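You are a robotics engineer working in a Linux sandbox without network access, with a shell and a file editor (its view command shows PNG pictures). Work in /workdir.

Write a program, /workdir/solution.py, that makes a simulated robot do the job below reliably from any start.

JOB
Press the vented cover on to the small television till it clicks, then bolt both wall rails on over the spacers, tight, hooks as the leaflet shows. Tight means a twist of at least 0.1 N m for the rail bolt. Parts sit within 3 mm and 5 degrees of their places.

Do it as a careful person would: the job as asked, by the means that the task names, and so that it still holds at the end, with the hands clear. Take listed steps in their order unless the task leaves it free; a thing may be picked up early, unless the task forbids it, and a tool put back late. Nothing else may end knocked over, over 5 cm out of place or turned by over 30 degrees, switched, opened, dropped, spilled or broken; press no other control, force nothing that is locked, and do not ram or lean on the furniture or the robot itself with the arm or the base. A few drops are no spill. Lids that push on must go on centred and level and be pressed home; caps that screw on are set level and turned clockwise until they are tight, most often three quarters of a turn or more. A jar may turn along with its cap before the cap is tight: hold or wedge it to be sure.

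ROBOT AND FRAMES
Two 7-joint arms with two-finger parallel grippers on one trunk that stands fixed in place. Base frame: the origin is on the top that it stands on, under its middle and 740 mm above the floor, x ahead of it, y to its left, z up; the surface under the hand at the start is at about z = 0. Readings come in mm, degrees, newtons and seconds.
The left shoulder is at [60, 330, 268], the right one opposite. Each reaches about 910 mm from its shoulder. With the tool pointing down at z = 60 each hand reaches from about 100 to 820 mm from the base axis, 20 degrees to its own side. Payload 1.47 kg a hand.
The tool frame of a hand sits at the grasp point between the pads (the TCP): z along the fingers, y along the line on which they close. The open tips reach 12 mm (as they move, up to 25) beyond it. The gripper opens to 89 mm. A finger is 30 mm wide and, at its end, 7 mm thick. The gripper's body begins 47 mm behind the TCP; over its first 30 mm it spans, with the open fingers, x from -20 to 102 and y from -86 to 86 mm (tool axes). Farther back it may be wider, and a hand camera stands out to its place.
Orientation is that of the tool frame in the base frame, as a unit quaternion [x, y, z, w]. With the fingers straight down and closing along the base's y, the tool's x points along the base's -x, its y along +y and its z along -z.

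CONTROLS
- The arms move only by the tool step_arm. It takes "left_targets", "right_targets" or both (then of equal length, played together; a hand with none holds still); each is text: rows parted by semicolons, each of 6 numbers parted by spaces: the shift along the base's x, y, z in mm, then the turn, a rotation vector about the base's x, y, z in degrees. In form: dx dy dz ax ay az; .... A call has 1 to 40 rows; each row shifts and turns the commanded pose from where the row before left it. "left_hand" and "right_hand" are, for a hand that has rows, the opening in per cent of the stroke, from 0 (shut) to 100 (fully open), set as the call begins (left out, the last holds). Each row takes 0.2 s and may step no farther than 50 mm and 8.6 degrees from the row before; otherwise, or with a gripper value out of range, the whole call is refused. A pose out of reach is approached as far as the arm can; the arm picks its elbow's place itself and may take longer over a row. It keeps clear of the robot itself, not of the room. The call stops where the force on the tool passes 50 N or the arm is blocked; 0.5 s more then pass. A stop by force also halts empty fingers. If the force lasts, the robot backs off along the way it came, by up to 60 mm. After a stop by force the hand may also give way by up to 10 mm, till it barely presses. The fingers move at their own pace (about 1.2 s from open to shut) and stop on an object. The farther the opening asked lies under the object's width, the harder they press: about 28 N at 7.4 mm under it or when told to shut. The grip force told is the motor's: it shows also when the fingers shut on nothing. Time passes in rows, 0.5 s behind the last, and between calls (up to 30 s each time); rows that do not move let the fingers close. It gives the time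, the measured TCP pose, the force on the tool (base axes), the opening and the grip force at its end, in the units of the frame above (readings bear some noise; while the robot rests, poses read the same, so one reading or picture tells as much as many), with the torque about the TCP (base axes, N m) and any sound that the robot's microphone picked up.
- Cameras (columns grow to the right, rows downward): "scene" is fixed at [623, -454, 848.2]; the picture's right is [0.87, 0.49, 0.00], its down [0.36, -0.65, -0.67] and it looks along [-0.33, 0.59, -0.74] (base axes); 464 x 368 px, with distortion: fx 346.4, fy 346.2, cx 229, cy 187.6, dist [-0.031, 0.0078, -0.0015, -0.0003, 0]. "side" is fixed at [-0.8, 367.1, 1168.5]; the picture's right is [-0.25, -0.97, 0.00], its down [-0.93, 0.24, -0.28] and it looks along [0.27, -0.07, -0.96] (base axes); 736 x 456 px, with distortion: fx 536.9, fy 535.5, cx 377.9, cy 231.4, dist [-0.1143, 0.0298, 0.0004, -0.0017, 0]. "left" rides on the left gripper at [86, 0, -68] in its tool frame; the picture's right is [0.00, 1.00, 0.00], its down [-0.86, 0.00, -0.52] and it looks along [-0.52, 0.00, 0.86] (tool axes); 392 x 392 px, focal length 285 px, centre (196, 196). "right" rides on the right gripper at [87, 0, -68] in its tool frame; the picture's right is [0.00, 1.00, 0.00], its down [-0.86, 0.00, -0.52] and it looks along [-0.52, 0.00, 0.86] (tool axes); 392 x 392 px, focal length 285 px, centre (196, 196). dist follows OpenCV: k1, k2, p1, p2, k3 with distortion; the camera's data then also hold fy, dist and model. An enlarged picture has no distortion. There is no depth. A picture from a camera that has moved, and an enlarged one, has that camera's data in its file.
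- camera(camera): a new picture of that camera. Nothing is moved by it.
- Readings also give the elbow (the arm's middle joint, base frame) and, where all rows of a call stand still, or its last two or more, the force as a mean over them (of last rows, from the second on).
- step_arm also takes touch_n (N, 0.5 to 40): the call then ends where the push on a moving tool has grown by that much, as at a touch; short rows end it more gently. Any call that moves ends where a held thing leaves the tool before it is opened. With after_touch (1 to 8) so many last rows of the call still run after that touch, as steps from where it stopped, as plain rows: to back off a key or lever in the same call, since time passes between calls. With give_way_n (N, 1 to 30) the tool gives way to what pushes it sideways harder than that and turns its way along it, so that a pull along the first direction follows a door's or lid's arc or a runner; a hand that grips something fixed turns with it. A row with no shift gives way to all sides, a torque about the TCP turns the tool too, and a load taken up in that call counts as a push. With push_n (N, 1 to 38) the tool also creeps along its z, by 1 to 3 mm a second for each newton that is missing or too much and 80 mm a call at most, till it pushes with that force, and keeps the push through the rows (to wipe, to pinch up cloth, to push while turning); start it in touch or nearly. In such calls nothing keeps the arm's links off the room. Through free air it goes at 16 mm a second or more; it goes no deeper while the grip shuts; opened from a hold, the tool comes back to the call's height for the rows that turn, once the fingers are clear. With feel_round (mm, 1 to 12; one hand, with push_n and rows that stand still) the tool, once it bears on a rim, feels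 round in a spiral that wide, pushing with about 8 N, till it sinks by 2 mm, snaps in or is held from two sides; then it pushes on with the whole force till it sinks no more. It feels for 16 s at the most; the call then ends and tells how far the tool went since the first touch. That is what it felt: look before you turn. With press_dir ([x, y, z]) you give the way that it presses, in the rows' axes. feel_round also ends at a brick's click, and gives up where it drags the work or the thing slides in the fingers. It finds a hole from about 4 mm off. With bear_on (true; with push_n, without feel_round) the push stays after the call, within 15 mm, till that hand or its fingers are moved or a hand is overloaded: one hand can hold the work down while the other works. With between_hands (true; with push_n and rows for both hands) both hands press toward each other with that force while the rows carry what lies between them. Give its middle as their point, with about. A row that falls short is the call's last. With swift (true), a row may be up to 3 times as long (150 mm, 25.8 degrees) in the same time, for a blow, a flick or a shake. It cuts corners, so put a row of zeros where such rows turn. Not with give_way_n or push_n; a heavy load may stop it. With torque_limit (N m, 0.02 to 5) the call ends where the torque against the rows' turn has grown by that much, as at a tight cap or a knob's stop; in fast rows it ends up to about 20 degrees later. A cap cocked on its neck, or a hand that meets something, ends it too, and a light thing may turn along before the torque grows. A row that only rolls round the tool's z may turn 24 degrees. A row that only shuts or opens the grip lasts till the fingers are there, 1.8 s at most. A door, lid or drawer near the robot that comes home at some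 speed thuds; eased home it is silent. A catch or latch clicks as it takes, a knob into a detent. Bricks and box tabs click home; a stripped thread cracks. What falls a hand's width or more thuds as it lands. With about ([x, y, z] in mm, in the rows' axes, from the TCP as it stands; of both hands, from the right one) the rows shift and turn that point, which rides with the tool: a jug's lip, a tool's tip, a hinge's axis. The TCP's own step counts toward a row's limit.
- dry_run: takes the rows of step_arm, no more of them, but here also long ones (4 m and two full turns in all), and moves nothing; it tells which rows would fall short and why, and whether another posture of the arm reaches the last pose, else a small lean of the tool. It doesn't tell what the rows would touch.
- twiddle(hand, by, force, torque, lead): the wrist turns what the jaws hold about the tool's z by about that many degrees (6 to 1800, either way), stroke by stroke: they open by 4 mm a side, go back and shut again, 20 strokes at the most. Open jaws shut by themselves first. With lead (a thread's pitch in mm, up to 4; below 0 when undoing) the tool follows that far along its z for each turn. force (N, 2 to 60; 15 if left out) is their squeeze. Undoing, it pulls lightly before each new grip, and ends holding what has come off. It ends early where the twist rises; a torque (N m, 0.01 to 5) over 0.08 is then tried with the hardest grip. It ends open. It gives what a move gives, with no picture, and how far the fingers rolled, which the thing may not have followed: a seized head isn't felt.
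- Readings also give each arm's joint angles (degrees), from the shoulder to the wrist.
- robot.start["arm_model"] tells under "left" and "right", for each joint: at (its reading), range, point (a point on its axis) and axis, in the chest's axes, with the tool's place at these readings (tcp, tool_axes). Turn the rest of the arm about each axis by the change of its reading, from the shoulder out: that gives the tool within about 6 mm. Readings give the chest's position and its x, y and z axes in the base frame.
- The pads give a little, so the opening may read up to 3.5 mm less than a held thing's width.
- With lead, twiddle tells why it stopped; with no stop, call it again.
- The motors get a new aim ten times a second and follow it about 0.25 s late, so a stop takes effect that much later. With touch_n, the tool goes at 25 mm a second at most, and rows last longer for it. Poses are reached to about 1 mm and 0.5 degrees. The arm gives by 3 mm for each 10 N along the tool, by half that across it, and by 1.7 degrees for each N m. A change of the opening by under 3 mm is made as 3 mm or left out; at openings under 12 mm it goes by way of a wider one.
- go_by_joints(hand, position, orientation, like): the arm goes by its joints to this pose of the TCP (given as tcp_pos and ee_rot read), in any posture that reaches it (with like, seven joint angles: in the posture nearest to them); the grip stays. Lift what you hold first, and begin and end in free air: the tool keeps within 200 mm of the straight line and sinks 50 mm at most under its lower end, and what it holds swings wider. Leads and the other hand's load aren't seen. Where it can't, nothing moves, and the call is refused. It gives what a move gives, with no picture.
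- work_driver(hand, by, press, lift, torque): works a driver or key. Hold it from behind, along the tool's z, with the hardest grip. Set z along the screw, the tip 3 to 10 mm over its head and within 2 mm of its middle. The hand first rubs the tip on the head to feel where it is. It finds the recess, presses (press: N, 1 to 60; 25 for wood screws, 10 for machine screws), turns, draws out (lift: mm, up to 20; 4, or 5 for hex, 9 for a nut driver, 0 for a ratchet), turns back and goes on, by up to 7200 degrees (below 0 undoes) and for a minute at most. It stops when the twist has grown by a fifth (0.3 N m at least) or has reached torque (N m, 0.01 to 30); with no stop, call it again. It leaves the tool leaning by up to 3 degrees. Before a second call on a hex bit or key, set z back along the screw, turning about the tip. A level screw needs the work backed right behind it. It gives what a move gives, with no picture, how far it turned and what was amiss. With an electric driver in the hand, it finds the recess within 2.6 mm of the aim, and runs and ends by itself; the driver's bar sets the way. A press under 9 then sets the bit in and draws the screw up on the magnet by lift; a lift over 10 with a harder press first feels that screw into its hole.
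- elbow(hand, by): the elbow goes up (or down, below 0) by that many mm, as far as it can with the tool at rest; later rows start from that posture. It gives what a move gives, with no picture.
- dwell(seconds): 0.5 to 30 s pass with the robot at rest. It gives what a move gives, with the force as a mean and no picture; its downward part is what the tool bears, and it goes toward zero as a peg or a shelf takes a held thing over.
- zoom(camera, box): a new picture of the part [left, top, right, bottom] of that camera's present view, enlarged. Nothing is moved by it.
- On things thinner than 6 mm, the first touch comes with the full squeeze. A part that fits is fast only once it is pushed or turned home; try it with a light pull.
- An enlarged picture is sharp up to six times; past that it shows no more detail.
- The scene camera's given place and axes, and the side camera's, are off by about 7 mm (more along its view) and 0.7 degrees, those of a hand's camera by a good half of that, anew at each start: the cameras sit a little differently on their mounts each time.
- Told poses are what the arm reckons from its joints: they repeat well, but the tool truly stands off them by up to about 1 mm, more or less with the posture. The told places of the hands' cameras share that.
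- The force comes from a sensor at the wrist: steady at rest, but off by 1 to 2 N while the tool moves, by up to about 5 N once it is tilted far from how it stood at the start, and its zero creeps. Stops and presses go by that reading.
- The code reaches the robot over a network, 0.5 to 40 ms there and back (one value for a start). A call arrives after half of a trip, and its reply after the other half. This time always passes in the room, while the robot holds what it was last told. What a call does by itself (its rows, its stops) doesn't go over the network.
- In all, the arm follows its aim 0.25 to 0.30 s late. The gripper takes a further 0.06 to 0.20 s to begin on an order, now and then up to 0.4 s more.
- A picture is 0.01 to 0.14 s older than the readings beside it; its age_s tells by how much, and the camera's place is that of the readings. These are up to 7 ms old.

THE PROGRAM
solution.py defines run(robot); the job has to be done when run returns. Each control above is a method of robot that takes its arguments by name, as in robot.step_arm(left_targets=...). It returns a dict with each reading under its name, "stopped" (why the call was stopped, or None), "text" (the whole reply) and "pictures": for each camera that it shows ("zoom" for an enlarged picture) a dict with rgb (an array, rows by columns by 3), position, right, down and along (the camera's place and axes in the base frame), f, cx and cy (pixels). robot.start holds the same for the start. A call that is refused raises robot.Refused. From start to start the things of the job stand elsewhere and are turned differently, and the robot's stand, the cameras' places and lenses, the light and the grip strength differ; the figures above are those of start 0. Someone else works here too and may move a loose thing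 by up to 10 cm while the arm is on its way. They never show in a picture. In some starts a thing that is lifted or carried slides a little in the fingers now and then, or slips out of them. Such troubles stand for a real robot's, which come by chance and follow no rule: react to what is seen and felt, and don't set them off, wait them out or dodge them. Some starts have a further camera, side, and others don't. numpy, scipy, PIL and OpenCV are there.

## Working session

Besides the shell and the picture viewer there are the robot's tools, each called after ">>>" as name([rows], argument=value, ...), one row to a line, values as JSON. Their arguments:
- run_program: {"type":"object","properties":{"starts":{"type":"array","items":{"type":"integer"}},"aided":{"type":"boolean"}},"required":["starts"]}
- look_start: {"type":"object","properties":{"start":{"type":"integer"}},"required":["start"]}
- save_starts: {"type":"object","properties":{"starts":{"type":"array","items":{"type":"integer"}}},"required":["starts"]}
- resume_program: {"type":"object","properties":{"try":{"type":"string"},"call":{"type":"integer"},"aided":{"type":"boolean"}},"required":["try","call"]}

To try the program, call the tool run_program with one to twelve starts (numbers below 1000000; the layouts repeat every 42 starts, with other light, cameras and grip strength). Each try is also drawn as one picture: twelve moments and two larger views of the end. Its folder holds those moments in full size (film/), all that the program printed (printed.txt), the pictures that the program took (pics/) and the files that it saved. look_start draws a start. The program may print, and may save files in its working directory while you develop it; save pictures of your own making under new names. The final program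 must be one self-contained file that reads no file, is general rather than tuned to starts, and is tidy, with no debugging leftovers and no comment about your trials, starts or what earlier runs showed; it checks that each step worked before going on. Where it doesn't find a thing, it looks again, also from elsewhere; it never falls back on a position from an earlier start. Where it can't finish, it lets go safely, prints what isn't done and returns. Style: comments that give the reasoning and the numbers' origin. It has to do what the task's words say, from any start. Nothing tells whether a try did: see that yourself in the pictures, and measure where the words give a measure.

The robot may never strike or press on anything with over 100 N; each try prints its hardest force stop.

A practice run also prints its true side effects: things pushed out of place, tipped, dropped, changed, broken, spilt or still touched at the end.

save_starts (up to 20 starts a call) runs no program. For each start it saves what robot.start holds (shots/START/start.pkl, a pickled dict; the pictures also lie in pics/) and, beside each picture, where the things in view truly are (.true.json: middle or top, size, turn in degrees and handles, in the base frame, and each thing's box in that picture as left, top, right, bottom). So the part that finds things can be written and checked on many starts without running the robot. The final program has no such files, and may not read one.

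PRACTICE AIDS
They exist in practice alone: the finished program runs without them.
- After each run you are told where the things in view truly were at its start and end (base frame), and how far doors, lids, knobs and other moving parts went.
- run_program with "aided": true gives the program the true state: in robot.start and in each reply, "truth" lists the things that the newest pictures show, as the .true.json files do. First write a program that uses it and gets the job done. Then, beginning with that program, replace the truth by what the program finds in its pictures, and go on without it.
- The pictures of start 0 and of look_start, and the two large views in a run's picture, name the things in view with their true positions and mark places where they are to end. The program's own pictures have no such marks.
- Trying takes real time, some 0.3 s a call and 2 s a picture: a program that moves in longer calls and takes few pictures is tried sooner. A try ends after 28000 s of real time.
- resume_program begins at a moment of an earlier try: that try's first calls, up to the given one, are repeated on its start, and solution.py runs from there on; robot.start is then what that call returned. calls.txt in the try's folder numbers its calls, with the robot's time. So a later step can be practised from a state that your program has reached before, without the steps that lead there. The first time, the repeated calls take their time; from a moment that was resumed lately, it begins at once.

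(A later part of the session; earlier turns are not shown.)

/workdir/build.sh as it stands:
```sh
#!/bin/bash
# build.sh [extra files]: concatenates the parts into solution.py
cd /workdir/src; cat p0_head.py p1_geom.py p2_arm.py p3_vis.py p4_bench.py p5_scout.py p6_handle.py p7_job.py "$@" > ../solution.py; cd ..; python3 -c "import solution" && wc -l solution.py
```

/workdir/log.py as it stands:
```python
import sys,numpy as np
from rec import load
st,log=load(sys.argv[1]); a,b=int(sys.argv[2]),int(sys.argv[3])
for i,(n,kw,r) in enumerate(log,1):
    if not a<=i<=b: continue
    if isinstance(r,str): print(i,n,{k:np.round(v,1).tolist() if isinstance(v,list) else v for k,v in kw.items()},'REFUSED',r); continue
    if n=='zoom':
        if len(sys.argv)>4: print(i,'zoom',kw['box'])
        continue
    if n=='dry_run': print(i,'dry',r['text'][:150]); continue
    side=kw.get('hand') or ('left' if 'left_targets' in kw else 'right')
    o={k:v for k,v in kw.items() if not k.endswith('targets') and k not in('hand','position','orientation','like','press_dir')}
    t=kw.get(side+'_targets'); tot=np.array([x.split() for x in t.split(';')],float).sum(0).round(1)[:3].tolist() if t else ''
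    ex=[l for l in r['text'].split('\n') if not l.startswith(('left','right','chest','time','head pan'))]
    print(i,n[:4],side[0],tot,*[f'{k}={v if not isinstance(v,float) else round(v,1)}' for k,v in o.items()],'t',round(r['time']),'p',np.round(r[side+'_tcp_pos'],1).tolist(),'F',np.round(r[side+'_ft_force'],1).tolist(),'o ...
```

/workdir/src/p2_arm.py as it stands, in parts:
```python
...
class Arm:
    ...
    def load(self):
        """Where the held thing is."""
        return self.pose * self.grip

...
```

```bash
cd /workdir && python3 - <<'E'
import glob,pickle,numpy as np
from collections import Counter
n=0
for d in sorted(glob.glob('runs/03[0-4]*')):
    try: st,log=pickle.load(open(d+'/rec.pkl','rb'))
    except Exception as e: continue
    n+=1
    ref=[(i,nm,r[:50]) for i,(nm,kw,r) in enumerate(log,1) if isinstance(r,str)]
    stop=[(i,nm,r['stopped'][:40]) for i,(nm,kw,r) in enumerate(log,1) if not isinstance(r,str) and r.get('stopped') and 'touch_n' not in kw and nm!='work_driver']
    if ref or stop: print(d[5:],ref,stop)
print(n)
E
grep -h TROUBLE runs/03[0-2]*/notes.txt | sed -e 's/^[0-9]* TROUBLE [a-z_]* ([0-9, ]*)//' | sort | uniq -c | sort -rn
```

```text
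030_start178 [] [(171, 'step_arm', 'stopped in row 4 (left hand): it sank an')]
030_start186 [] [(187, 'step_arm', 'stopped in row 4 (left hand): it sank an')]
030_start187 [] [(165, 'step_arm', 'stopped in row 4 (left hand): it sank an')]
030_start188 [] [(300, 'step_arm', 'stopped in row 1 (right hand): the held ')]
030_start189 [] [(141, 'step_arm', 'stopped in row 4 (left hand): it sank an')]
030_start190 [] [(137, 'go_by_joints', 'stopped (left hand): the held thing left')]
030_start192 [] [(77, 'step_arm', 'stopped in row 4 (left hand): it sank an'), (221, 'step_arm', 'stopped in row 5 (left hand): the held t')]
030_start193 [] [(151, 'step_arm', 'stopped in row 4 (left hand): it sank an'), (168, 'go_by_joints', 'stopped (left hand): the held thing left')]
031_start194 [] [(148, 'step_arm', 'stopped in row 4 (left hand): it sank an'), (393, 'step_arm', 'stopped in row 4 (right hand): it sank a')]
031_start195 [] [(153, 'step_arm', 'stopped in row 4 (left hand): it sank an')]
031_start196 [] [(195, 'step_arm', 'stopped in row 4 (left hand): it sank an'), (211, 'step_arm', 'stopped in row 6 (left hand): the held t')]
031_start197 [] [(185, 'step_arm', 'stopped in row 4 (left hand): it sank an'), (276, 'step_arm', 'stopped in row 4 (left hand): it sank an')]
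031_start203 [] [(183, 'step_arm', 'stopped in row 4 (left hand): it sank an'), (420, 'step_arm', 'stopped in row 4 (left hand): it sank an')]
031_start204 [] [(190, 'step_arm', 'stopped in row 4 (right hand): it sank a')]
031_start223 [] [(137, 'step_arm', 'stopped in row 4 (left hand): it sank an')]
032_start205 [] [(171, 'step_arm', 'stopped in row 4 (left hand): it sank an')]
032_start210 [] [(184, 'step_arm', 'stopped in row 4 (left hand): it sank an')]
032_start211 [] [(287, 'step_arm', 'stopped in row 4 (right hand): it sank a')]
032_start212 [] [(207, 'step_arm', 'stopped in row 4 (left hand): the held t'), (348, 'go_by_joints', 'stopped (right hand): the held thing lef')]
032_start213 [] [(76, 'go_by_joints', 'stopped (right hand): the held thing lef')]
032_start244 [] [(118, 'step_arm', 'stopped in row 4 (left hand): it sank an')]
033_start217 [] [(273, 'step_arm', 'stopped in row 4 (left hand): it sank an')]
034_start218 [] [(206, 'step_arm', 'stopped in row 6 (right hand): the held ')]
034_start220 [] [(111, 'step_arm', 'stopped in row 4 (left hand): it sank an'), (360, 'go_by_joints', 'stopped (left hand): the held thing left')]
034_start221 [(343, 'go_by_joints', 'it found no way there; nothing moved'), (346, 'go_by_joints', 'it found no way there; nothing moved'), (347, 'go_by_joints', 'it found no way there; nothing moved')] [(220, 'step_arm', 'stopped in row 4 (left hand): it sank an'), (233, 'step_arm', 'stopped in row 4 (left hand): the held t'), (294, 'step_arm', 'stopped in row 5 (right hand): the held ')]
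44
      8  the driver is not where it was
      7  no cover is to be found
      6  the fingers met something on the way to the rail
      3  the spacer has been moved
      3  the rail slipped out of the fingers
      3  the rail has been moved
      2  the slot for the bolt is not where it was
      2  the right arm was stopped: stopped (right hand): the held thing left the tool; the commanded pose is now the measured one
      2  the rail is not where it was
      2  the left arm was stopped: stopped (left hand): the held thing left the tool; the commanded pose is now the measured one
      2  a spacer had first to be moved to a free spot
      2  a bolt had first to be moved to a free spot
      1  the spacer does not sit in its well
      1  the part sat in the fingers so that it could not be brought to its place
      1  the hand has no room at the spacer
      1  the hand has no room at the bolt
      1  the driver has been moved
      1  the cover has been moved
      1  the bolt slipped out of the fingers
      1  the bolt is not where it was
      1  the bolt does not go into its hole
```

```bash
cd /workdir; ./build.sh dev.py
```

```text
2155 solution.py
```

>>> run_program(starts=[252,253,254,255,256,257,258,259,260,261,262,263], aided=true)

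```text
start 252: the program ran to its end; ended at 616 s after 508 calls; force stops 0; side effects: none; picture: runs/035_start252/film.png
truly, at the start (base frame, mm): rail spacer middle [448.0, 501.0, 7.0], turned 147.0 degrees; rail spacer middle [109.0, 399.0, 7.0], turned 117.0 degrees; rail spacer middle [419.0, 715.0, 7.0], turned -97.0 degrees; rail spacer middle [370.0, 727.0, 7.0], turned -1.0 degrees; short wall rail middle [330.0, -80.0, 13.0], turned -88.0 degrees; short wall rail middle [283.0, -153.0, 13.0], turned -102.0 degrees; vented cover middle [309.0, 559.0, 19.0], turned 99.0 degrees; rail bolt middle [227.0, -310.0, 13.0], turned 180.0 degrees; rail bolt middle [169.0, 4.0, 13.0], turned 62.0 degrees; rail bolt middle [477.0, -190.0, 13.0], turned 119.0 degrees; rail bolt middle [152.0, -133.0, 13.0], turned 131.0 degrees; electric cross screwdriver middle [620.0, -105.0, 159.0], turned -119.0 degrees; way bar (green end pushed in: it drives in; red: o middle [616.0, -103.0, 108.0], slid to 5.0 (shut -5.0, open 5.0); electric cross screwdriver shaft middle [620.0, -105.0, 55.0], turned to 0.0 degrees (shut 0.0, open 360.0); leaflet middle [631.0, 210.0, 133.0], turned -90.0 degrees; tool block middle [621.0, -105.0, 35.0], turned -119.0 degrees
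truly, at the end (base frame, mm): rail spacer middle [300.0, 259.0, 62.0], turned 114.0 degrees; rail spacer middle [400.0, 260.0, 62.0], turned 27.0 degrees; rail spacer middle [301.0, 160.0, 62.0], turned 142.0 degrees; rail spacer middle [400.0, 160.0, 62.0], turned -77.0 degrees; short wall rail middle [350.0, 259.0, 82.0], turned -90.0 degrees; short wall rail middle [351.0, 159.0, 82.0], turned -90.0 degrees; vented cover middle [350.0, 210.0, 56.0], turned -90.0 degrees; rail bolt middle [400.0, 260.0, 62.0], turned -72.0 degrees; rail bolt middle [300.0, 160.0, 62.0], turned 1.0 degrees; rail bolt middle [300.0, 260.0, 62.0], turned -8.0 degrees
truly, parts that move: way bar (green end pushed in: it drives in; red: o slides from -5 (shut) to 5 (open) mm: 5 at the start, 5 to 5 on the way, 5 at the end; electric cross screwdriver shaft turns from 0 (shut) to 360 (open) degrees: 0 at the start, -7639.9 to 0 on the way, -7639.9 at the end
223 TROUBLE fit_spacer (3,) a spacer had first to be moved to a free spot
Done: the cover is on and both rails are bolted tight.
calls 463 cpu 63

start 253: the program ran to its end; ended at 599 s after 464 calls; force stops 0; side effects: none; picture: runs/035_start253/film.png
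truly, at the start (base frame, mm): rail spacer middle [365.0, 669.0, 7.0], turned 159.0 degrees; rail spacer middle [539.0, 448.0, 7.0], turned 27.0 degrees; rail spacer middle [485.0, 637.0, 7.0], turned 161.0 degrees; rail spacer middle [127.0, 443.0, 7.0], turned -172.0 degrees; short wall rail middle [210.0, -85.0, 13.0], turned -88.0 degrees; short wall rail middle [318.0, -145.0, 13.0], turned 92.0 degrees; vented cover middle [206.0, 605.0, 19.0], turned -70.0 degrees; electric cross screwdriver middle [525.0, -151.0, 159.0], turned -112.0 degrees; leaflet middle [631.0, 210.0, 133.0], turned -90.0 degrees; way bar (green end pushed in: it drives in; red: o middle [520.0, -149.0, 108.0], slid to 5.0 (shut -5.0, open 5.0); small television middle [357.0, 210.0, 33.0], turned -90.0 degrees; cross screwdriver middle [535.0, 579.0, 15.0], turned -86.0 degrees; tool block middle [526.0, -151.0, 35.0], turned -112.0 degrees
truly, at the end (base frame, mm): rail spacer middle [400.0, 159.0, 62.0], turned 84.0 degrees; rail spacer middle [300.0, 260.0, 62.0], turned -107.0 degrees; rail spacer middle [299.0, 160.0, 62.0], turned 70.0 degrees; rail spacer middle [399.0, 260.0, 62.0], turned 131.0 degrees; short wall rail middle [349.0, 259.0, 82.0], turned -90.0 degrees; short wall rail middle [350.0, 159.0, 82.0], turned -90.0 degrees; vented cover middle [350.0, 209.0, 56.0], turned -90.0 degrees; rail bolt middle [300.0, 259.0, 62.0], turned -3.0 degrees; rail bolt middle [300.0, 159.0, 62.0], turned 170.0 degrees
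truly, parts that move: way bar (green end pushed in: it drives in; red: o slides from -5 (shut) to 5 (open) mm: 5 at the start, 5 to 5 on the way, 5 at the end; electric cross screwdriver shaft turns from 0 (shut) to 360 (open) degrees: 0 at the start, -7803.6 to 0 on the way, -7803.6 at the end
Done: the cover is on and both rails are bolted tight.
calls 423 cpu 39

start 254: the program ran to its end; ended at 582 s after 447 calls; force stops 0; side effects: none; picture: runs/035_start254/film.png
truly, at the start (base frame, mm): rail spacer middle [406.0, 657.0, 7.0], turned 47.0 degrees; rail spacer middle [353.0, 520.0, 7.0], turned -51.0 degrees; rail spacer middle [403.0, 579.0, 7.0], turned -54.0 degrees; rail spacer middle [440.0, 556.0, 7.0], turned -172.0 degrees; short wall rail middle [315.0, -86.0, 13.0], turned -88.0 degrees; short wall rail middle [327.0, -164.0, 13.0], turned 90.0 degrees; vented cover middle [198.0, 563.0, 19.0], turned 117.0 degrees; rail bolt middle [141.0, -68.0, 13.0], turned 54.0 degrees; electric cross screwdriver middle [507.0, -171.0, 159.0], turned -106.0 degrees; leaflet middle [631.0, 210.0, 133.0], turned -90.0 degrees; small television middle [357.0, 210.0, 33.0], turned -90.0 degrees; way bar (green end pushed in: it drives in; red: o middle [503.0, -170.0, 108.0], slid to 5.0 (shut -5.0, open 5.0); tool block middle [508.0, -171.0, 35.0], turned -106.0 degrees; cross screwdriver middle [540.0, 583.0, 15.0], turned -119.0 degrees
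truly, at the end (base frame, mm): rail spacer middle [300.0, 160.0, 62.0], turned 11.0 degrees; rail spacer middle [400.0, 259.0, 62.0], turned -66.0 degrees; rail spacer middle [301.0, 259.0, 62.0], turned -159.0 degrees; short wall rail middle [350.0, 260.0, 82.0], turned -91.0 degrees; short wall rail middle [351.0, 160.0, 82.0], turned -90.0 degrees; vented cover middle [350.0, 210.0, 56.0], turned -90.0 degrees; rail bolt middle [400.0, 260.0, 62.0], turned -63.0 degrees
truly, parts that move: way bar (green end pushed in: it drives in; red: o slides from -5 (shut) to 5 (open) mm: 5 at the start, 5 to 5 on the way, 5 at the end; electric cross screwdriver shaft turns from 0 (shut) to 360 (open) degrees: 0 at the start, -7750.2 to 0 on the way, -7750.2 at the end
Done: the cover is on and both rails are bolted tight.
calls 406 cpu 47

start 255: the program ran to its end; ended at 613 s after 475 calls; force stops 0; side effects: none; picture: runs/035_start255/film.png
truly, at the start (base frame, mm): rail spacer middle [437.0, 248.0, 7.0], turned 95.0 degrees; rail spacer middle [330.0, 202.0, 7.0], turned 22.0 degrees; rail spacer middle [379.0, 316.0, 7.0], turned 42.0 degrees; rail spacer middle [543.0, 353.0, 7.0], turned 90.0 degrees; short wall rail middle [316.0, -484.0, 13.0], turned -87.0 degrees; short wall rail middle [357.0, -546.0, 13.0], turned 86.0 degrees; vented cover middle [192.0, 155.0, 19.0], turned 18.0 degrees; rail bolt middle [166.0, -531.0, 13.0], turned -178.0 degrees; rail bolt middle [447.0, -442.0, 13.0], turned -117.0 degrees; rail bolt middle [410.0, -601.0, 13.0], turned -112.0 degrees; rail bolt middle [460.0, -608.0, 13.0], turned -19.0 degrees; electric cross screwdriver middle [527.0, -541.0, 159.0], turned -100.0 degrees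; way bar (green end pushed in: it drives in; red: o middle [523.0, -540.0, 108.0], slid to 5.0 (shut -5.0, open 5.0); small television middle [357.0, -190.0, 33.0], turned -90.0 degrees; leaflet middle [631.0, -190.0, 133.0], turned -90.0 degrees; cross screwdriver middle [523.0, 169.0, 15.0], turned -105.0 degrees
truly, at the end (base frame, mm): rail spacer middle [400.0, -240.0, 62.0], turned 20.0 degrees; rail spacer middle [400.0, -140.0, 62.0], turned -53.0 degrees; rail spacer middle [301.0, -140.0, 62.0], turned -49.0 degrees; rail spacer middle [299.0, -239.0, 62.0], turned -20.0 degrees; short wall rail middle [350.0, -140.0, 82.0], turned -90.0 degrees; short wall rail middle [349.0, -240.0, 82.0], turned -91.0 degrees; vented cover middle [350.0, -190.0, 56.0], turned -90.0 degrees; rail bolt middle [300.0, -140.0, 62.0], turned 166.0 degrees; rail bolt middle [400.0, -140.0, 62.0], turned -102.0 degrees; rail bolt middle [400.0, -240.0, 62.0], turned -86.0 degrees; rail bolt middle [300.0, -240.0, 62.0], turned 52.0 degrees; coin middle [170.0, 592.0, 209.0], turned -90.0 degrees; coin middle [120.0, 602.0, 209.0], turned -90.0 degrees
truly, parts that move: way bar (green end pushed in: it drives in; red: o slides from -5 (shut) to 5 (open) mm: 5 at the start, 5 to 5 on the way, 5 at the end; electric cross screwdriver shaft turns from 0 (shut) to 360 (open) degrees: 0 at the start, -7639.1 to 0 on the way, -7639.1 at the end
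197 TROUBLE fit_rail (2, 3) the rail has been moved
227 TROUBLE fit_rail (0, 1) the hand has no room at the rail
236 TROUBLE fit_rail (0, 1) the rail has been moved
Done: the cover is on and both rails are bolted tight.
calls 431 cpu 55

start 256: the program ran to its end; ended at 567 s after 436 calls; force stops 0; side effects: none; picture: runs/035_start256/film.png
truly, at the start (base frame, mm): rail spacer middle [379.0, 564.0, 7.0], turned -138.0 degrees; rail spacer middle [374.0, 701.0, 7.0], turned -26.0 degrees; rail spacer middle [426.0, 675.0, 7.0], turned -62.0 degrees; rail spacer middle [335.0, 486.0, 7.0], turned -32.0 degrees; short wall rail middle [264.0, -61.0, 13.0], turned -90.0 degrees; short wall rail middle [349.0, -154.0, 13.0], turned 94.0 degrees; vented cover middle [201.0, 567.0, 19.0], turned -178.0 degrees; rail bolt middle [503.0, -295.0, 13.0], turned 141.0 degrees; rail bolt middle [95.0, -72.0, 13.0], turned -61.0 degrees; rail bolt middle [93.0, -201.0, 13.0], turned -75.0 degrees; rail bolt middle [538.0, -251.0, 13.0], turned -28.0 degrees; electric cross screwdriver middle [564.0, -123.0, 159.0], turned -104.0 degrees; way bar (green end pushed in: it drives in; red: o middle [560.0, -121.0, 108.0], slid to 5.0 (shut -5.0, open 5.0); electric cross screwdriver shaft middle [565.0, -123.0, 55.0], turned to 0.0 degrees (shut 0.0, open 360.0); tool block middle [565.0, -123.0, 35.0], turned -104.0 degrees; leaflet middle [631.0, 210.0, 133.0], turned -90.0 degrees
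truly, at the end (base frame, mm): rail spacer middle [301.0, 260.0, 62.0], turned 178.0 degrees; rail spacer middle [401.0, 160.0, 62.0], turned -140.0 degrees; rail spacer middle [300.0, 161.0, 62.0], turned -152.0 degrees; rail spacer middle [401.0, 261.0, 62.0], turned -77.0 degrees; short wall rail middle [351.0, 160.0, 82.0], turned -90.0 degrees; short wall rail middle [351.0, 260.0, 82.0], turned -90.0 degrees; vented cover middle [350.0, 210.0, 56.0], turned -90.0 degrees; rail bolt middle [300.0, 260.0, 62.0], turned -165.0 degrees
truly, parts that move: way bar (green end pushed in: it drives in; red: o slides from -5 (shut) to 5 (open) mm: 5 at the start, 5 to 5 on the way, 5 at the end; electric cross screwdriver shaft turns from 0 (shut) to 360 (open) degrees: 0 at the start, -7703.8 to 0 on the way, -7703.8 at the end
Done: the cover is on and both rails are bolted tight.
calls 395 cpu 46

start 257: the program ran to its end; ended at 588 s after 452 calls; force stops 0; side effects: none; picture: runs/035_start257/film.png
truly, at the start (base frame, mm): rail spacer middle [387.0, 661.0, 7.0], turned -140.0 degrees; rail spacer middle [473.0, 513.0, 7.0], turned 98.0 degrees; rail spacer middle [328.0, 728.0, 7.0], turned -126.0 degrees; rail spacer middle [406.0, 504.0, 7.0], turned -6.0 degrees; short wall rail middle [63.0, -154.0, 13.0], turned 9.0 degrees; short wall rail middle [146.0, 83.0, 13.0], turned 15.0 degrees; vented cover middle [267.0, 601.0, 19.0], turned -99.0 degrees; rail bolt middle [340.0, -165.0, 13.0], turned -49.0 degrees; rail bolt middle [274.0, -139.0, 13.0], turned -54.0 degrees; electric cross screwdriver middle [429.0, -122.0, 159.0], turned -63.0 degrees; electric cross screwdriver shaft middle [430.0, -121.0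, 55.0], turned to 0.0 degrees (shut 0.0, open 360.0); tool block middle [430.0, -121.0, 35.0], turned -63.0 degrees; leaflet middle [631.0, 210.0, 133.0], turned -90.0 degrees; small television middle [357.0, 210.0, 33.0], turned -90.0 degrees; coin middle [120.0, 1002.0, 209.0], turned -90.0 degrees; coin middle [170.0, 992.0, 209.0], turned -90.0 degrees
truly, at the end (base frame, mm): rail spacer middle [400.0, 160.0, 62.0], turned 145.0 degrees; rail spacer middle [300.0, 260.0, 62.0], turned 68.0 degrees; rail spacer middle [301.0, 160.0, 62.0], turned 129.0 degrees; rail spacer middle [401.0, 260.0, 62.0], turned 25.0 degrees; short wall rail middle [351.0, 159.0, 82.0], turned -90.0 degrees; short wall rail middle [350.0, 260.0, 82.0], turned -90.0 degrees; vented cover middle [350.0, 210.0, 56.0], turned -90.0 degrees; rail bolt middle [400.0, 160.0, 62.0], turned -122.0 degrees; rail bolt middle [400.0, 260.0, 62.0], turned -8.0 degrees
truly, parts that move: electric cross screwdriver shaft turns from 0 (shut) to 360 (open) degrees: 0 at the start, -7695 to 0 on the way, -7695 at the end; way bar (green end pushed in: it drives in; red: o slides from -5 (shut) to 5 (open) mm: 5 at the start, 5 to 5 on the way, 5 at the end
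Done: the cover is on and both rails are bolted tight.
calls 411 cpu 41

start 258: the program ran to its end; ended at 639 s after 527 calls; force stops 0; side effects: none; picture: runs/035_start258/film.png
truly, at the start (base frame, mm): rail spacer middle [342.0, 402.0, 7.0], turned -116.0 degrees; rail spacer middle [433.0, 428.0, 7.0], turned 116.0 degrees; rail spacer middle [196.0, 388.0, 7.0], turned 175.0 degrees; rail spacer middle [127.0, 269.0, 7.0], turned -129.0 degrees; short wall rail middle [302.0, -189.0, 13.0], turned -92.0 degrees; short wall rail middle [432.0, -412.0, 13.0], turned -71.0 degrees; vented cover middle [274.0, 550.0, 19.0], turned -62.0 degrees; rail bolt middle [209.0, -399.0, 13.0], turned 138.0 degrees; rail bolt middle [364.0, -243.0, 13.0], turned -122.0 degrees; rail bolt middle [397.0, -285.0, 13.0], turned -10.0 degrees; rail bolt middle [129.0, -49.0, 13.0], turned -146.0 degrees; electric cross screwdriver middle [538.0, -242.0, 159.0], turned -65.0 degrees; leaflet middle [631.0, 110.0, 133.0], turned -90.0 degrees; way bar (green end pushed in: it drives in; red: o middle [534.0, -244.0, 108.0], slid to 5.0 (shut -5.0, open 5.0); small television middle [357.0, 110.0, 33.0], turned -90.0 degrees; cross screwdriver middle [575.0, 459.0, 15.0], turned -68.0 degrees
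truly, at the end (base frame, mm): rail spacer middle [401.0, 60.0, 62.0], turned 0.0 degrees; rail spacer middle [301.0, 60.0, 62.0], turned 56.0 degrees; rail spacer middle [301.0, 160.0, 62.0], turned 115.0 degrees; rail spacer middle [401.0, 160.0, 62.0], turned -61.0 degrees; short wall rail middle [351.0, 160.0, 82.0], turned -90.0 degrees; short wall rail middle [351.0, 59.0, 82.0], turned -90.0 degrees; vented cover middle [351.0, 110.0, 56.0], turned -90.0 degrees; rail bolt middle [301.0, 60.0, 62.0], turned 90.0 degrees; rail bolt middle [300.0, 160.0, 62.0], turned -104.0 degrees; rail bolt middle [401.0, 60.0, 62.0], turned 19.0 degrees; rail bolt middle [400.0, 160.0, 62.0], turned 91.0 degrees
truly, parts that move: way bar (green end pushed in: it drives in; red: o slides from -5 (shut) to 5 (open) mm: 5 at the start, 5 to 5 on the way, 5 at the end; electric cross screwdriver shaft turns from 0 (shut) to 360 (open) degrees: 0 at the start, -7746.8 to 0 on the way, -7746.8 at the end
136 TROUBLE fit_spacer (1,) the spacer had slid too far up the fingers
206 TROUBLE fit_spacer (3,) the spacer is not between the fingers
212 TROUBLE fit_spacer (3,) the hand has no room at the spacer
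239 TROUBLE fit_spacer (3,) a spacer had first to be moved to a free spot
Done: the cover is on and both rails are bolted tight.
calls 475 cpu 58

start 259: the program ran to its end; ended at 592 s after 472 calls; force stops 0; side effects: none; picture: runs/035_start259/film.png
truly, at the start (base frame, mm): rail spacer middle [308.0, 701.0, 7.0], turned -52.0 degrees; rail spacer middle [390.0, 476.0, 7.0], turned -38.0 degrees; rail spacer middle [400.0, 595.0, 7.0], turned -77.0 degrees; rail spacer middle [458.0, 568.0, 7.0], turned -77.0 degrees; short wall rail middle [306.0, -89.0, 13.0], turned -91.0 degrees; short wall rail middle [332.0, -154.0, 13.0], turned 98.0 degrees; vented cover middle [177.0, 546.0, 19.0], turned 83.0 degrees; rail bolt middle [162.0, -106.0, 13.0], turned -130.0 degrees; electric cross screwdriver middle [522.0, -132.0, 159.0], turned -60.0 degrees; leaflet middle [631.0, 210.0, 133.0], turned -90.0 degrees; coin middle [120.0, 1002.0, 209.0], turned -90.0 degrees; coin middle [170.0, 992.0, 209.0], turned -90.0 degrees; small television middle [357.0, 210.0, 33.0], turned -90.0 degrees; electric cross screwdriver shaft middle [523.0, -131.0, 55.0], turned to 0.0 degrees (shut 0.0, open 360.0); tool block middle [523.0, -131.0, 35.0], turned -60.0 degrees; job card middle [-20.0, 1032.0, 208.0], turned 0.0 degrees
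truly, at the end (base frame, mm): rail spacer middle [400.0, 259.0, 62.0], turned -53.0 degrees; rail spacer middle [300.0, 259.0, 62.0], turned -151.0 degrees; rail spacer middle [401.0, 159.0, 62.0], turned -152.0 degrees; short wall rail middle [351.0, 259.0, 82.0], turned -90.0 degrees; short wall rail middle [350.0, 160.0, 82.0], turned -91.0 degrees; vented cover middle [350.0, 209.0, 56.0], turned -90.0 degrees
truly, parts that move: electric cross screwdriver shaft turns from 0 (shut) to 360 (open) degrees: 0 at the start, -7739.8 to 0 on the way, -7739.8 at the end; way bar (green end pushed in: it drives in; red: o slides from -5 (shut) to 5 (open) mm: 5 at the start, 5 to 5 on the way, 5 at the end
346 TROUBLE fit_bolt (3,) a bolt had first to be moved to a free spot
Done: the cover is on and both rails are bolted tight.
calls 427 cpu 45

start 260: the program ran to its end; ended at 586 s after 456 calls; force stops 0; side effects: none; picture: runs/035_start260/film.png
truly, at the start (base frame, mm): rail spacer middle [525.0, 398.0, 7.0], turned -119.0 degrees; rail spacer middle [469.0, 482.0, 7.0], turned -14.0 degrees; rail spacer middle [342.0, 379.0, 7.0], turned 114.0 degrees; rail spacer middle [372.0, 527.0, 7.0], turned 147.0 degrees; short wall rail middle [266.0, -215.0, 13.0], turned -103.0 degrees; short wall rail middle [415.0, -399.0, 13.0], turned 71.0 degrees; vented cover middle [164.0, 545.0, 19.0], turned -167.0 degrees; rail bolt middle [411.0, -176.0, 13.0], turned -26.0 degrees; rail bolt middle [419.0, -239.0, 13.0], turned 161.0 degrees; rail bolt middle [438.0, -313.0, 13.0], turned -4.0 degrees; rail bolt middle [117.0, -155.0, 13.0], turned 49.0 degrees; electric cross screwdriver middle [528.0, -199.0, 159.0], turned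 -119.0 degrees; way bar (green end pushed in: it drives in; red: o middle [524.0, -197.0, 108.0], slid to 5.0 (shut -5.0, open 5.0); electric cross screwdriver shaft middle [528.0, -199.0, 55.0], turned to 0.0 degrees (shut 0.0, open 360.0); leaflet middle [627.0, 123.0, 133.0], turned -89.0 degrees; tool block middle [529.0, -200.0, 35.0], turned -119.0 degrees
truly, at the end (base frame, mm): rail spacer middle [300.0, 59.0, 62.0], turned 166.0 degrees; rail spacer middle [400.0, 159.0, 62.0], turned -30.0 degrees; rail spacer middle [300.0, 160.0, 62.0], turned 113.0 degrees; rail spacer middle [400.0, 58.0, 62.0], turned 72.0 degrees; short wall rail middle [350.0, 159.0, 82.0], turned -90.0 degrees; short wall rail middle [350.0, 59.0, 82.0], turned -90.0 degrees; vented cover middle [350.0, 110.0, 56.0], turned -90.0 degrees; rail bolt middle [300.0, 160.0, 62.0], turned -100.0 degrees; rail bolt middle [400.0, 59.0, 62.0], turned 127.0 degrees; rail bolt middle [300.0, 60.0, 62.0], turned -51.0 degrees; rail bolt middle [400.0, 159.0, 62.0], turned -57.0 degrees; coin middle [170.0, 892.0, 209.0], turned -90.0 degrees; coin middle [120.0, 902.0, 209.0], turned -90.0 degrees
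truly, parts that move: way bar (green end pushed in: it drives in; red: o slides from -5 (shut) to 5 (open) mm: 5 at the start, 5 to 5 on the way, 5 at the end; electric cross screwdriver shaft turns from 0 (shut) to 360 (open) degrees: 0 at the start, -7744.5 to 0 on the way, -7744.5 at the end
100 TROUBLE fit_spacer (0,) the spacer has been moved
Done: the cover is on and both rails are bolted tight.
calls 414 cpu 55

start 261: the program ran to its end; ended at 615 s after 463 calls; force stops 0; side effects: none; picture: runs/035_start261/film.png
truly, at the start (base frame, mm): rail spacer middle [376.0, 497.0, 7.0], turned -127.0 degrees; rail spacer middle [484.0, 488.0, 7.0], turned 52.0 degrees; rail spacer middle [415.0, 525.0, 7.0], turned -123.0 degrees; rail spacer middle [508.0, 430.0, 7.0], turned 166.0 degrees; short wall rail middle [219.0, -482.0, 13.0], turned 60.0 degrees; short wall rail middle [279.0, -357.0, 13.0], turned 88.0 degrees; vented cover middle [229.0, 422.0, 19.0], turned -69.0 degrees; rail bolt middle [209.0, -276.0, 13.0], turned -89.0 degrees; rail bolt middle [152.0, -248.0, 13.0], turned -153.0 degrees; rail bolt middle [426.0, -410.0, 13.0], turned 131.0 degrees; rail bolt middle [403.0, -289.0, 13.0], turned -120.0 degrees; small television middle [357.0, 10.0, 33.0], turned -90.0 degrees; leaflet middle [631.0, 10.0, 133.0], turned -90.0 degrees; electric cross screwdriver middle [511.0, -334.0, 159.0], turned -99.0 degrees; way bar (green end pushed in: it drives in; red: o middle [507.0, -333.0, 108.0], slid to 5.0 (shut -5.0, open 5.0); tool block middle [512.0, -334.0, 35.0], turned -99.0 degrees
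truly, at the end (base frame, mm): rail spacer middle [300.0, 61.0, 62.0], turned 145.0 degrees; rail spacer middle [400.0, -40.0, 62.0], turned -7.0 degrees; rail spacer middle [400.0, 60.0, 62.0], turned 150.0 degrees; rail spacer middle [300.0, -40.0, 62.0], turned 92.0 degrees; short wall rail middle [350.0, 61.0, 82.0], turned -90.0 degrees; short wall rail middle [351.0, -40.0, 82.0], turned -90.0 degrees; vented cover middle [350.0, 10.0, 56.0], turned -90.0 degrees; rail bolt middle [300.0, 60.0, 62.0], turned -63.0 degrees; rail bolt middle [400.0, 60.0, 62.0], turned 55.0 degrees; rail bolt middle [300.0, -40.0, 62.0], turned -141.0 degrees; rail bolt middle [400.0, -40.0, 62.0], turned -153.0 degrees; coin middle [170.0, 792.0, 209.0], turned -90.0 degrees; coin middle [120.0, 802.0, 209.0], turned -90.0 degrees
truly, parts that move: way bar (green end pushed in: it drives in; red: o slides from -5 (shut) to 5 (open) mm: 5 at the start, 5 to 5 on the way, 5 at the end; electric cross screwdriver shaft turns from 0 (shut) to 360 (open) degrees: 0 at the start, -7662.1 to 0 on the way, -7662.1 at the end
Done: the cover is on and both rails are bolted tight.
calls 422 cpu 46

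start 262: the program ran to its end; ended at 570 s after 450 calls; force stops 0; side effects: none; picture: runs/035_start262/film.png
truly, at the start (base frame, mm): rail spacer middle [463.0, 583.0, 7.0], turned 12.0 degrees; rail spacer middle [401.0, 553.0, 7.0], turned -19.0 degrees; rail spacer middle [454.0, 484.0, 7.0], turned -145.0 degrees; rail spacer middle [336.0, 624.0, 7.0], turned -59.0 degrees; short wall rail middle [359.0, -184.0, 13.0], turned -93.0 degrees; short wall rail middle [290.0, -254.0, 13.0], turned 81.0 degrees; vented cover middle [244.0, 469.0, 19.0], turned -65.0 degrees; rail bolt middle [447.0, -294.0, 13.0], turned 82.0 degrees; rail bolt middle [478.0, -360.0, 13.0], turned 40.0 degrees; rail bolt middle [146.0, -218.0, 13.0], turned 50.0 degrees; rail bolt middle [84.0, -100.0, 13.0], turned -63.0 degrees; electric cross screwdriver middle [555.0, -205.0, 159.0], turned -106.0 degrees; way bar (green end pushed in: it drives in; red: o middle [551.0, -204.0, 108.0], slid to 5.0 (shut -5.0, open 5.0); leaflet middle [631.0, 110.0, 133.0], turned -90.0 degrees; electric cross screwdriver shaft middle [556.0, -205.0, 55.0], turned to 0.0 degrees (shut 0.0, open 360.0); tool block middle [556.0, -205.0, 35.0], turned -106.0 degrees
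truly, at the end (base frame, mm): rail spacer middle [301.0, 60.0, 62.0], turned -77.0 degrees; rail spacer middle [301.0, 159.0, 62.0], turned -79.0 degrees; rail spacer middle [401.0, 160.0, 62.0], turned -161.0 degrees; short wall rail middle [351.0, 59.0, 82.0], turned -91.0 degrees; short wall rail middle [352.0, 159.0, 82.0], turned -90.0 degrees; vented cover middle [351.0, 110.0, 56.0], turned -90.0 degrees; rail bolt middle [401.0, 60.0, 62.0], turned -5.0 degrees; rail bolt middle [301.0, 60.0, 62.0], turned -36.0 degrees; rail bolt middle [301.0, 160.0, 62.0], turned -88.0 degrees; rail bolt middle [401.0, 160.0, 62.0], turned 177.0 degrees
truly, parts that move: way bar (green end pushed in: it drives in; red: o slides from -5 (shut) to 5 (open) mm: 5 at the start, 5 to 5 on the way, 5 at the end; electric cross screwdriver shaft turns from 0 (shut) to 360 (open) degrees: 0 at the start, -7630.3 to 0 on the way, -7630.3 at the end
Done: the cover is on and both rails are bolted tight.
calls 409 cpu 47

start 263: the program ran to its end; ended at 647 s after 502 calls; force stops 0; side effects: none; picture: runs/035_start263/film.png
truly, at the start (base frame, mm): rail spacer middle [274.0, 758.0, 7.0], turned -166.0 degrees; rail spacer middle [331.0, 729.0, 7.0], turned -108.0 degrees; rail spacer middle [398.0, 535.0, 7.0], turned -139.0 degrees; rail spacer middle [557.0, 754.0, 7.0], turned -162.0 degrees; short wall rail middle [377.0, -101.0, 13.0], turned -96.0 degrees; short wall rail middle [101.0, -98.0, 13.0], turned 1.0 degrees; vented cover middle [249.0, 555.0, 19.0], turned 177.0 degrees; rail bolt middle [103.0, -242.0, 13.0], turned 63.0 degrees; rail bolt middle [163.0, -250.0, 13.0], turned -150.0 degrees; rail bolt middle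 [492.0, -345.0, 13.0], turned -51.0 degrees; rail bolt middle [294.0, -157.0, 13.0], turned 68.0 degrees; electric cross screwdriver middle [581.0, -122.0, 159.0], turned -95.0 degrees; way bar (green end pushed in: it drives in; red: o middle [576.0, -121.0, 108.0], slid to 5.0 (shut -5.0, open 5.0); electric cross screwdriver shaft middle [582.0, -122.0, 55.0], turned to 0.0 degrees (shut 0.0, open 360.0); leaflet middle [628.0, 192.0, 133.0], turned -91.0 degrees; tool block middle [582.0, -122.0, 35.0], turned -95.0 degrees
truly, at the end (base frame, mm): rail spacer middle [301.0, 260.0, 62.0], turned 59.0 degrees; rail spacer middle [401.0, 159.0, 62.0], turned 131.0 degrees; rail spacer middle [401.0, 259.0, 62.0], turned -153.0 degrees; rail spacer middle [300.0, 160.0, 62.0], turned 64.0 degrees; short wall rail middle [351.0, 259.0, 82.0], turned -91.0 degrees; short wall rail middle [351.0, 160.0, 82.0], turned -90.0 degrees; vented cover middle [350.0, 210.0, 56.0], turned -90.0 degrees; rail bolt middle [300.0, 160.0, 62.0], turned -85.0 degrees; rail bolt middle [300.0, 260.0, 62.0], turned 36.0 degrees
truly, parts that move: way bar (green end pushed in: it drives in; red: o slides from -5 (shut) to 5 (open) mm: 5 at the start, 5 to 5 on the way, 5 at the end; electric cross screwdriver shaft turns from 0 (shut) to 360 (open) degrees: 0 at the start, -7726.3 to 0 on the way, -7726.3 at the end
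347 TROUBLE fit_bolt (3,) the hand has no room at the bolt
375 TROUBLE fit_bolt (3,) a bolt had first to be moved to a free spot
Done: the cover is on and both rails are bolted tight.
calls 456 cpu 53
```

```bash
cd /workdir; python3 summ.py runs/035_* | cut -c1-1100
```

```text
035_start252 calls 459 | 223!fit_spacer (3,) a spacer had first to be moved to a free spot | 299 rail error (array([ 0.4, -1. ]), 0.03) | 448 drive 3.0 3.4 [-1.1 2.1] [-0.04 0.04 0.11] ['heard: click', 'stopped: the twist has grown']
035_start253 calls 419 | 79 hand cover 1 [ 0. -0.1 -4.4] -0.5 0.58 | 189 spacer felt -0.3 | 234 hand rail 1 [ 0. -0.2 -3. ] -2.9 0.94 | 332 bolt touch 2.2 [-0.2 -0.4] | 353 peek bolt off(tool) [0.8 1. 0.1] tilt 3 0.1 yaw | 355 peek bolt off(tool) [0.5 0.3 0.2] tilt 3 0.1 yaw | 358 peek bolt off(tool) [ 0.3 1.2 -0.5] tilt 3 0.2 yaw | 363 bolt touch 2 0.1 | 377 hand driver 1 [-0. 0. -3.4] 0.0 1.0 | 379 hand driver 1 [-0. -0. -4.5] 0.0 1.0 | 380 mark 0 bolt [ 0.6 -2. ] | 382 drive 0.0 -0.1 [-0.2 2.5] [ 0. -0.08 0.09] ['heard: click', 'stopped: the twist has grown'] | 385 hand driver 1 [-0. 0. -2.9] 0.0 1.0 | 390 drive 0.0 3.0 [0.1 2.2] [-0.05 -0.06 0.1 ] ['heard: click', 'stopped: the twist has grown'] | 399 drive 0.0 3.1 [-1.5 2.8] [ 0. -0.07 0.1 ] ['heard: click', 'stopped: the twist has grown'] | 411 drive 3.0 2.9 [0.1 3.1] [ 0. -0.02 0.11] ['heard: click', 'stopped: the twist has grown']
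035_start254 calls 402 | 303 bolt touch 2.2 [0.2 1. ] | 364 peek driver off(tool) [1.4 0.8 2.7] tilt 1 0.1 yaw 0 | 367 drive 0.0 0.8 [1.8 1.6] [ 0.05 -0.05 0.12] ['heard: click', 'stopped: the twist has grown'] | 372 peek driver off(tool) [ 0.8 -0.2 3.2] tilt 1 0.3 yaw 0 | 375 drive 0.0 1.1 [1.1 1.8] [ 0.01 -0.05 0.1 ] ['heard: click', 'stopped: the twist has grown'] | 384 drive 0.0 1.1 [-1.6 1.5] [-0.02 -0.06 0.09] ['heard: click', 'stopped: the twist has grown'] | 393 drive 3.0 1.1 [-0.5 2.1] [-0.03 -0.06 0.09] ['heard: click', 'stopped: the twist has grown']
035_start255 calls 428 | 83 hand cover 1 [0. 0.2 0.8] 0.1 0.44 | 110 spacer felt 0.2 | 197!fit_rail (2, 3) the rail has been moved | 227!fit_rail (0, 1) the hand has no room at the rail | 236!fit_rail (0, 1) the rail has been moved | 369 bolt touch 2.1 [-0.2 0.2]
035_start256 calls 391 | 92 hand cover 1 [ 0. -0.1 2.2] 0.9 0.55 | 257 bolt touch 2.1 [0.3 0.5] | 306 peek bolt off(tool) [-1.3 -0.7 -0.3] tilt 3 0.1 yaw | 335 bolt touch 2.1 [1.4 0.1] | 369 hand driver 1 [ 0. -0. -5.4] 0.0 1.0 | 378 hand driver 1 [ 0. 0. -4.] 0.0 1.0 | 382 drive 3.0 3.1 [1.5 2.1] [-0.09 -0.07 0.09] ['heard: click', 'stopped: the twist has grown'] | 388 hand driver 1 [ 0. 0. -3.3] 0.0 1.0
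035_start257 calls 406 | 
035_start258 calls 471 | 128 hand spacer 1 [ 0. -0.1 3.3] -0.3 0.86 | 136!fit_spacer (1,) the spacer had slid too far up the fingers | 206!fit_spacer (3,) the spacer is not between the fingers | 212!fit_spacer (3,) the hand has no room at the spacer | 231 peek spacer off(tool) [-3.1 0.3 2. ] tilt 0 0.2 yaw | 233 peek spacer off(tool) [-2.5 0.2 1.4] tilt 0 0.0 yaw | 235 peek spacer off(tool) [-2.6 -0.5 2.5] tilt 0 0.2 yaw | 239!fit_spacer (3,) a spacer had first to be moved to a free spot | 278 hand rail 1 [ 0. 0. -3.7] -2.0 0.99 | 369 bolt touch 2 1.5 | 433 hand driver 1 [-0. -0. -2.5] 0.0 1.0 | 468 hand driver 1 [ 0. 0. -5.5] 0.0 1.0
035_start259 calls 423 | 338 hand bolt 0 [-1.8 -0.1 0. ] 0.0 0.71 | 346!fit_bolt (3,) a bolt had first to be moved to a free spot
035_start260 calls 410 | 85 hand cover 1 [ 0. -0.6 2.3] 0.6 0.61 | 100!fit_spacer (0,) the spacer has been moved | 286 bolt touch 2.2 [-0.2 1. ] | 376 drive 0.0 3.5 [-0.7 2.3] [ 0.05 -0.08 0.1 ] ['heard: click', 'stopped: the twist has grown'] | 379 peek driver off(tool) [2. 0.2 0.1] tilt 1 0.1 yaw 0 | 381 peek driver off(tool) [ 2. -0.8 -0. ] tilt 0 0.4 yaw 0 | 384 drive 0.0 3.2 [-0.8 2.6] [ 0.06 -0.04 0.11] ['heard: click', 'stopped: the twist has grown'] | 392 drive 0.0 3.4 [-0.9 2. ] [ 0.05 -0.03 0.11] ['heard: click', 'stopped: the twist has grown']
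035_start261 calls 418 | 83 cover touch 2.9 | 140 spacer felt 0.2 | 170 spacer felt -0.0 | 224 rail error (array([-0.4, 1. ]), 0.63) | 234 rail error (array([0.1, 1. ]), 0.03) | 260 rail error (array([ 0.4, -0.7]), -0.83)
035_start262 calls 405 | 183 peek spacer off(tool) [ 2.1 -0.4 -0. ] tilt 0 0.1 yaw | 187 peek spacer off(tool) [2.1 0.2 0.1] tilt 0 0.1 yaw | 301 bolt touch 2.6 [ 0.6 -0.7] | 350 mark 3 bolt [2. 0.]
035_start263 calls 452 | 284 bolt touch 2.3 [-0.3 0.1] | 347!fit_bolt (3,) the hand has no room at the bolt | 367 hand bolt 0 [-2.1 -0. 0. ] 0.0 0.91 | 375!fit_bolt (3,) a bolt had first to be moved to a free spot
```

```bash
cd /workdir && awk '$1>=190 && $1<=245' runs/035_start258/notes.txt | grep -v ring | cut -c1-420; python3 log.py runs/035_start258 193 212 | cut -c1-260;  python3 rec.py runs/035_start258 5 0.6 "range(193,240)"
```

```text
192 bore 1.0 1.0
192 measure spacer 1.0 [0.  0.1 0. ]
195 bore 1.0 0.72
195 measure spacer 0.72 [ 0.5 -0.5  0. ]
206 TROUBLE fit_spacer (3,) the spacer is not between the fingers
206 truth [('l spacer', [400.0, 59.0, 62.0], 0.0, 0), ('l spacer', [301.0, 60.0, 62.0], 56.0, 0), ('l spacer', [300.0, 160.0, 62.0], 115.0, 0), ('l spacer', [127.0, 269.0, 7.0], -129.0, 0), ('all rail', [302.0, -189.0, 13.0], -92.0, 0), ('all rail', [432.0, -412.0, 13.0], -71.0, 0), ('ed cover', [350.0, 110.0, 56.0], -90.0, 0), ('ail bolt', [209.0, -399.0, 13.0], 138.0, 0), ('ail bolt', [364.0, -243.0, 13.0], -122.0,
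211 bore 1.0 1.0
211 measure spacer 1.0 [-0.4  0.3  0. ]
212 TROUBLE fit_spacer (3,) the hand has no room at the spacer
212 truth [('l spacer', [400.0, 59.0, 62.0], 0.0, 0), ('l spacer', [301.0, 60.0, 62.0], 56.0, 0), ('l spacer', [300.0, 160.0, 62.0], 115.0, 0), ('l spacer', [127.0, 269.0, 7.0], -129.0, 0), ('all rail', [302.0, -189.0, 13.0], -92.0, 0), ('all rail', [432.0, -412.0, 13.0], -71.0, 0), ('ed cover', [350.0, 110.0, 56.0], -90.0, 0), ('ail bolt', [209.0, -399.0, 13.0], 138.0, 0), ('ail bolt', [364.0, -243.0, 13.0], -122.0,
224 bore 1.0 1.0
224 measure spacer 1.0 [-0.7 -0.4  0. ]
227 bore 1.0 0.75
227 measure spacer 0.75 [ 0.6 -0.4  0. ]
230 grip spacer left 15.5 [0. 0. 0.] 33
231 in hand spacer 0 [-1.5 -0.1 -0. ] 0.0 0.69
231 peek spacer off(tool) [-3.1  0.3  2. ] tilt 0 0.2 yaw 
233 in hand spacer 1 [ 0.  0. -0.] 0.5 0.67
233 peek spacer off(tool) [-2.5  0.2  1.4] tilt 0 0.0 yaw 
235 in hand spacer 1 [0. 0. 0.] 0.2 0.76
235 peek spacer off(tool) [-2.6 -0.5  2.5] tilt 0 0.2 yaw 
239 TROUBLE fit_spacer (3,) a spacer had first to be moved to a free spot
239 truth [('l spacer', [400.0, 59.0, 62.0], 0.0, 0), ('l spacer', [301.0, 60.0, 62.0], 56.0, 0), ('l spacer', [300.0, 160.0, 62.0], 115.0, 0), ('l spacer', [128.0, 170.0, 7.0], -144.0, 0), ('all rail', [302.0, -189.0, 13.0], -92.0, 0), ('all rail', [432.0, -412.0, 13.0], -71.0, 0), ('ed cover', [350.0, 110.0, 56.0], -90.0, 0), ('ail bolt', [209.0, -399.0, 13.0], 138.0, 0), ('ail bolt', [364.0, -243.0, 13.0], -122.0,
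244 bore 1.0 1.0
244 measure spacer 1.0 [ 0.2 -0.3  0. ]
193 dry every row is in reach
194 step l [-21.2, 21.3, -51.9] left_hand=31.5 t 232 p [140.5, 255.3, 61.0] F [-0.4, 0.6, 0.5] o 28.1
196 step l [0.5, -0.5, 0.0] t 234 p [141.4, 254.5, 60.9] F [-0.2, 0.3, 0.7] o 28.1
197 step l [-0.3, 0.1, 0.2] t 234 p [141.4, 254.5, 60.9] F [-0.2, 0.4, 0.5] o 28.1
198 step l [-0.2, 0.1, 0.1] t 236 p [141.4, 254.5, 60.8] F [-0.2, 0.4, 0.6] o 28.1
199 step l [-0.2, 0.1, 0.1] t 236 p [140.3, 255.1, 61.2] F [-0.2, 0.5, 0.6] o 28.1
200 step l [0.3, -0.2, -0.0] t 237 p [140.4, 255.1, 61.2] F [-0.2, 0.6, 0.6] o 28.1
201 step l [-10.6, 10.6, -26.0] touch_n=7 t 238 p [137.5, 258.1, 53.6] F [0.3, 0.5, 0.5] o 28.1
202 step l [0.0, 0.0, 0.0] left_hand=0.0 t 240 p [137.4, 258.1, 53.6] F [0.1, 0.4, 0.5] o 0.0
203 step l [0.0, 0.0, 0.0] left_hand=31.5 t 241 p [137.4, 258.1, 53.5] F [0.1, 0.5, 0.4] o 28.1
204 step l [10.5, -10.6, 26.0] t 242 p [147.3, 247.1, 79.7] F [0.2, 0.6, 0.2] o 28.1
205 step l [13.6, -13.6, 33.5] t 243 p [161.3, 233.4, 113.3] F [-0.2, 0.3, 0.1] o 28.1
207 step l [0.0, 0.0, 8.0] t 246 p [161.2, 233.7, 121.7] F [0.2, 0.7, -0.1] o 28.1
208 step l [0.0, 0.0, 24.4] t 247 p [161.0, 234.0, 145.5] F [0.1, 0.6, 0.3] o 28.1
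209 go_b l  t 248 p [162.5, 233.6, 113.5] F [0.3, 0.8, -0.2] o 28.1
212 dry left hand would fall short: row 6, 7 (row 6: the arm would meet the robot's body; short by 8.0 mm and 0.0 degrees; no clear posture reaches the last p
15
```

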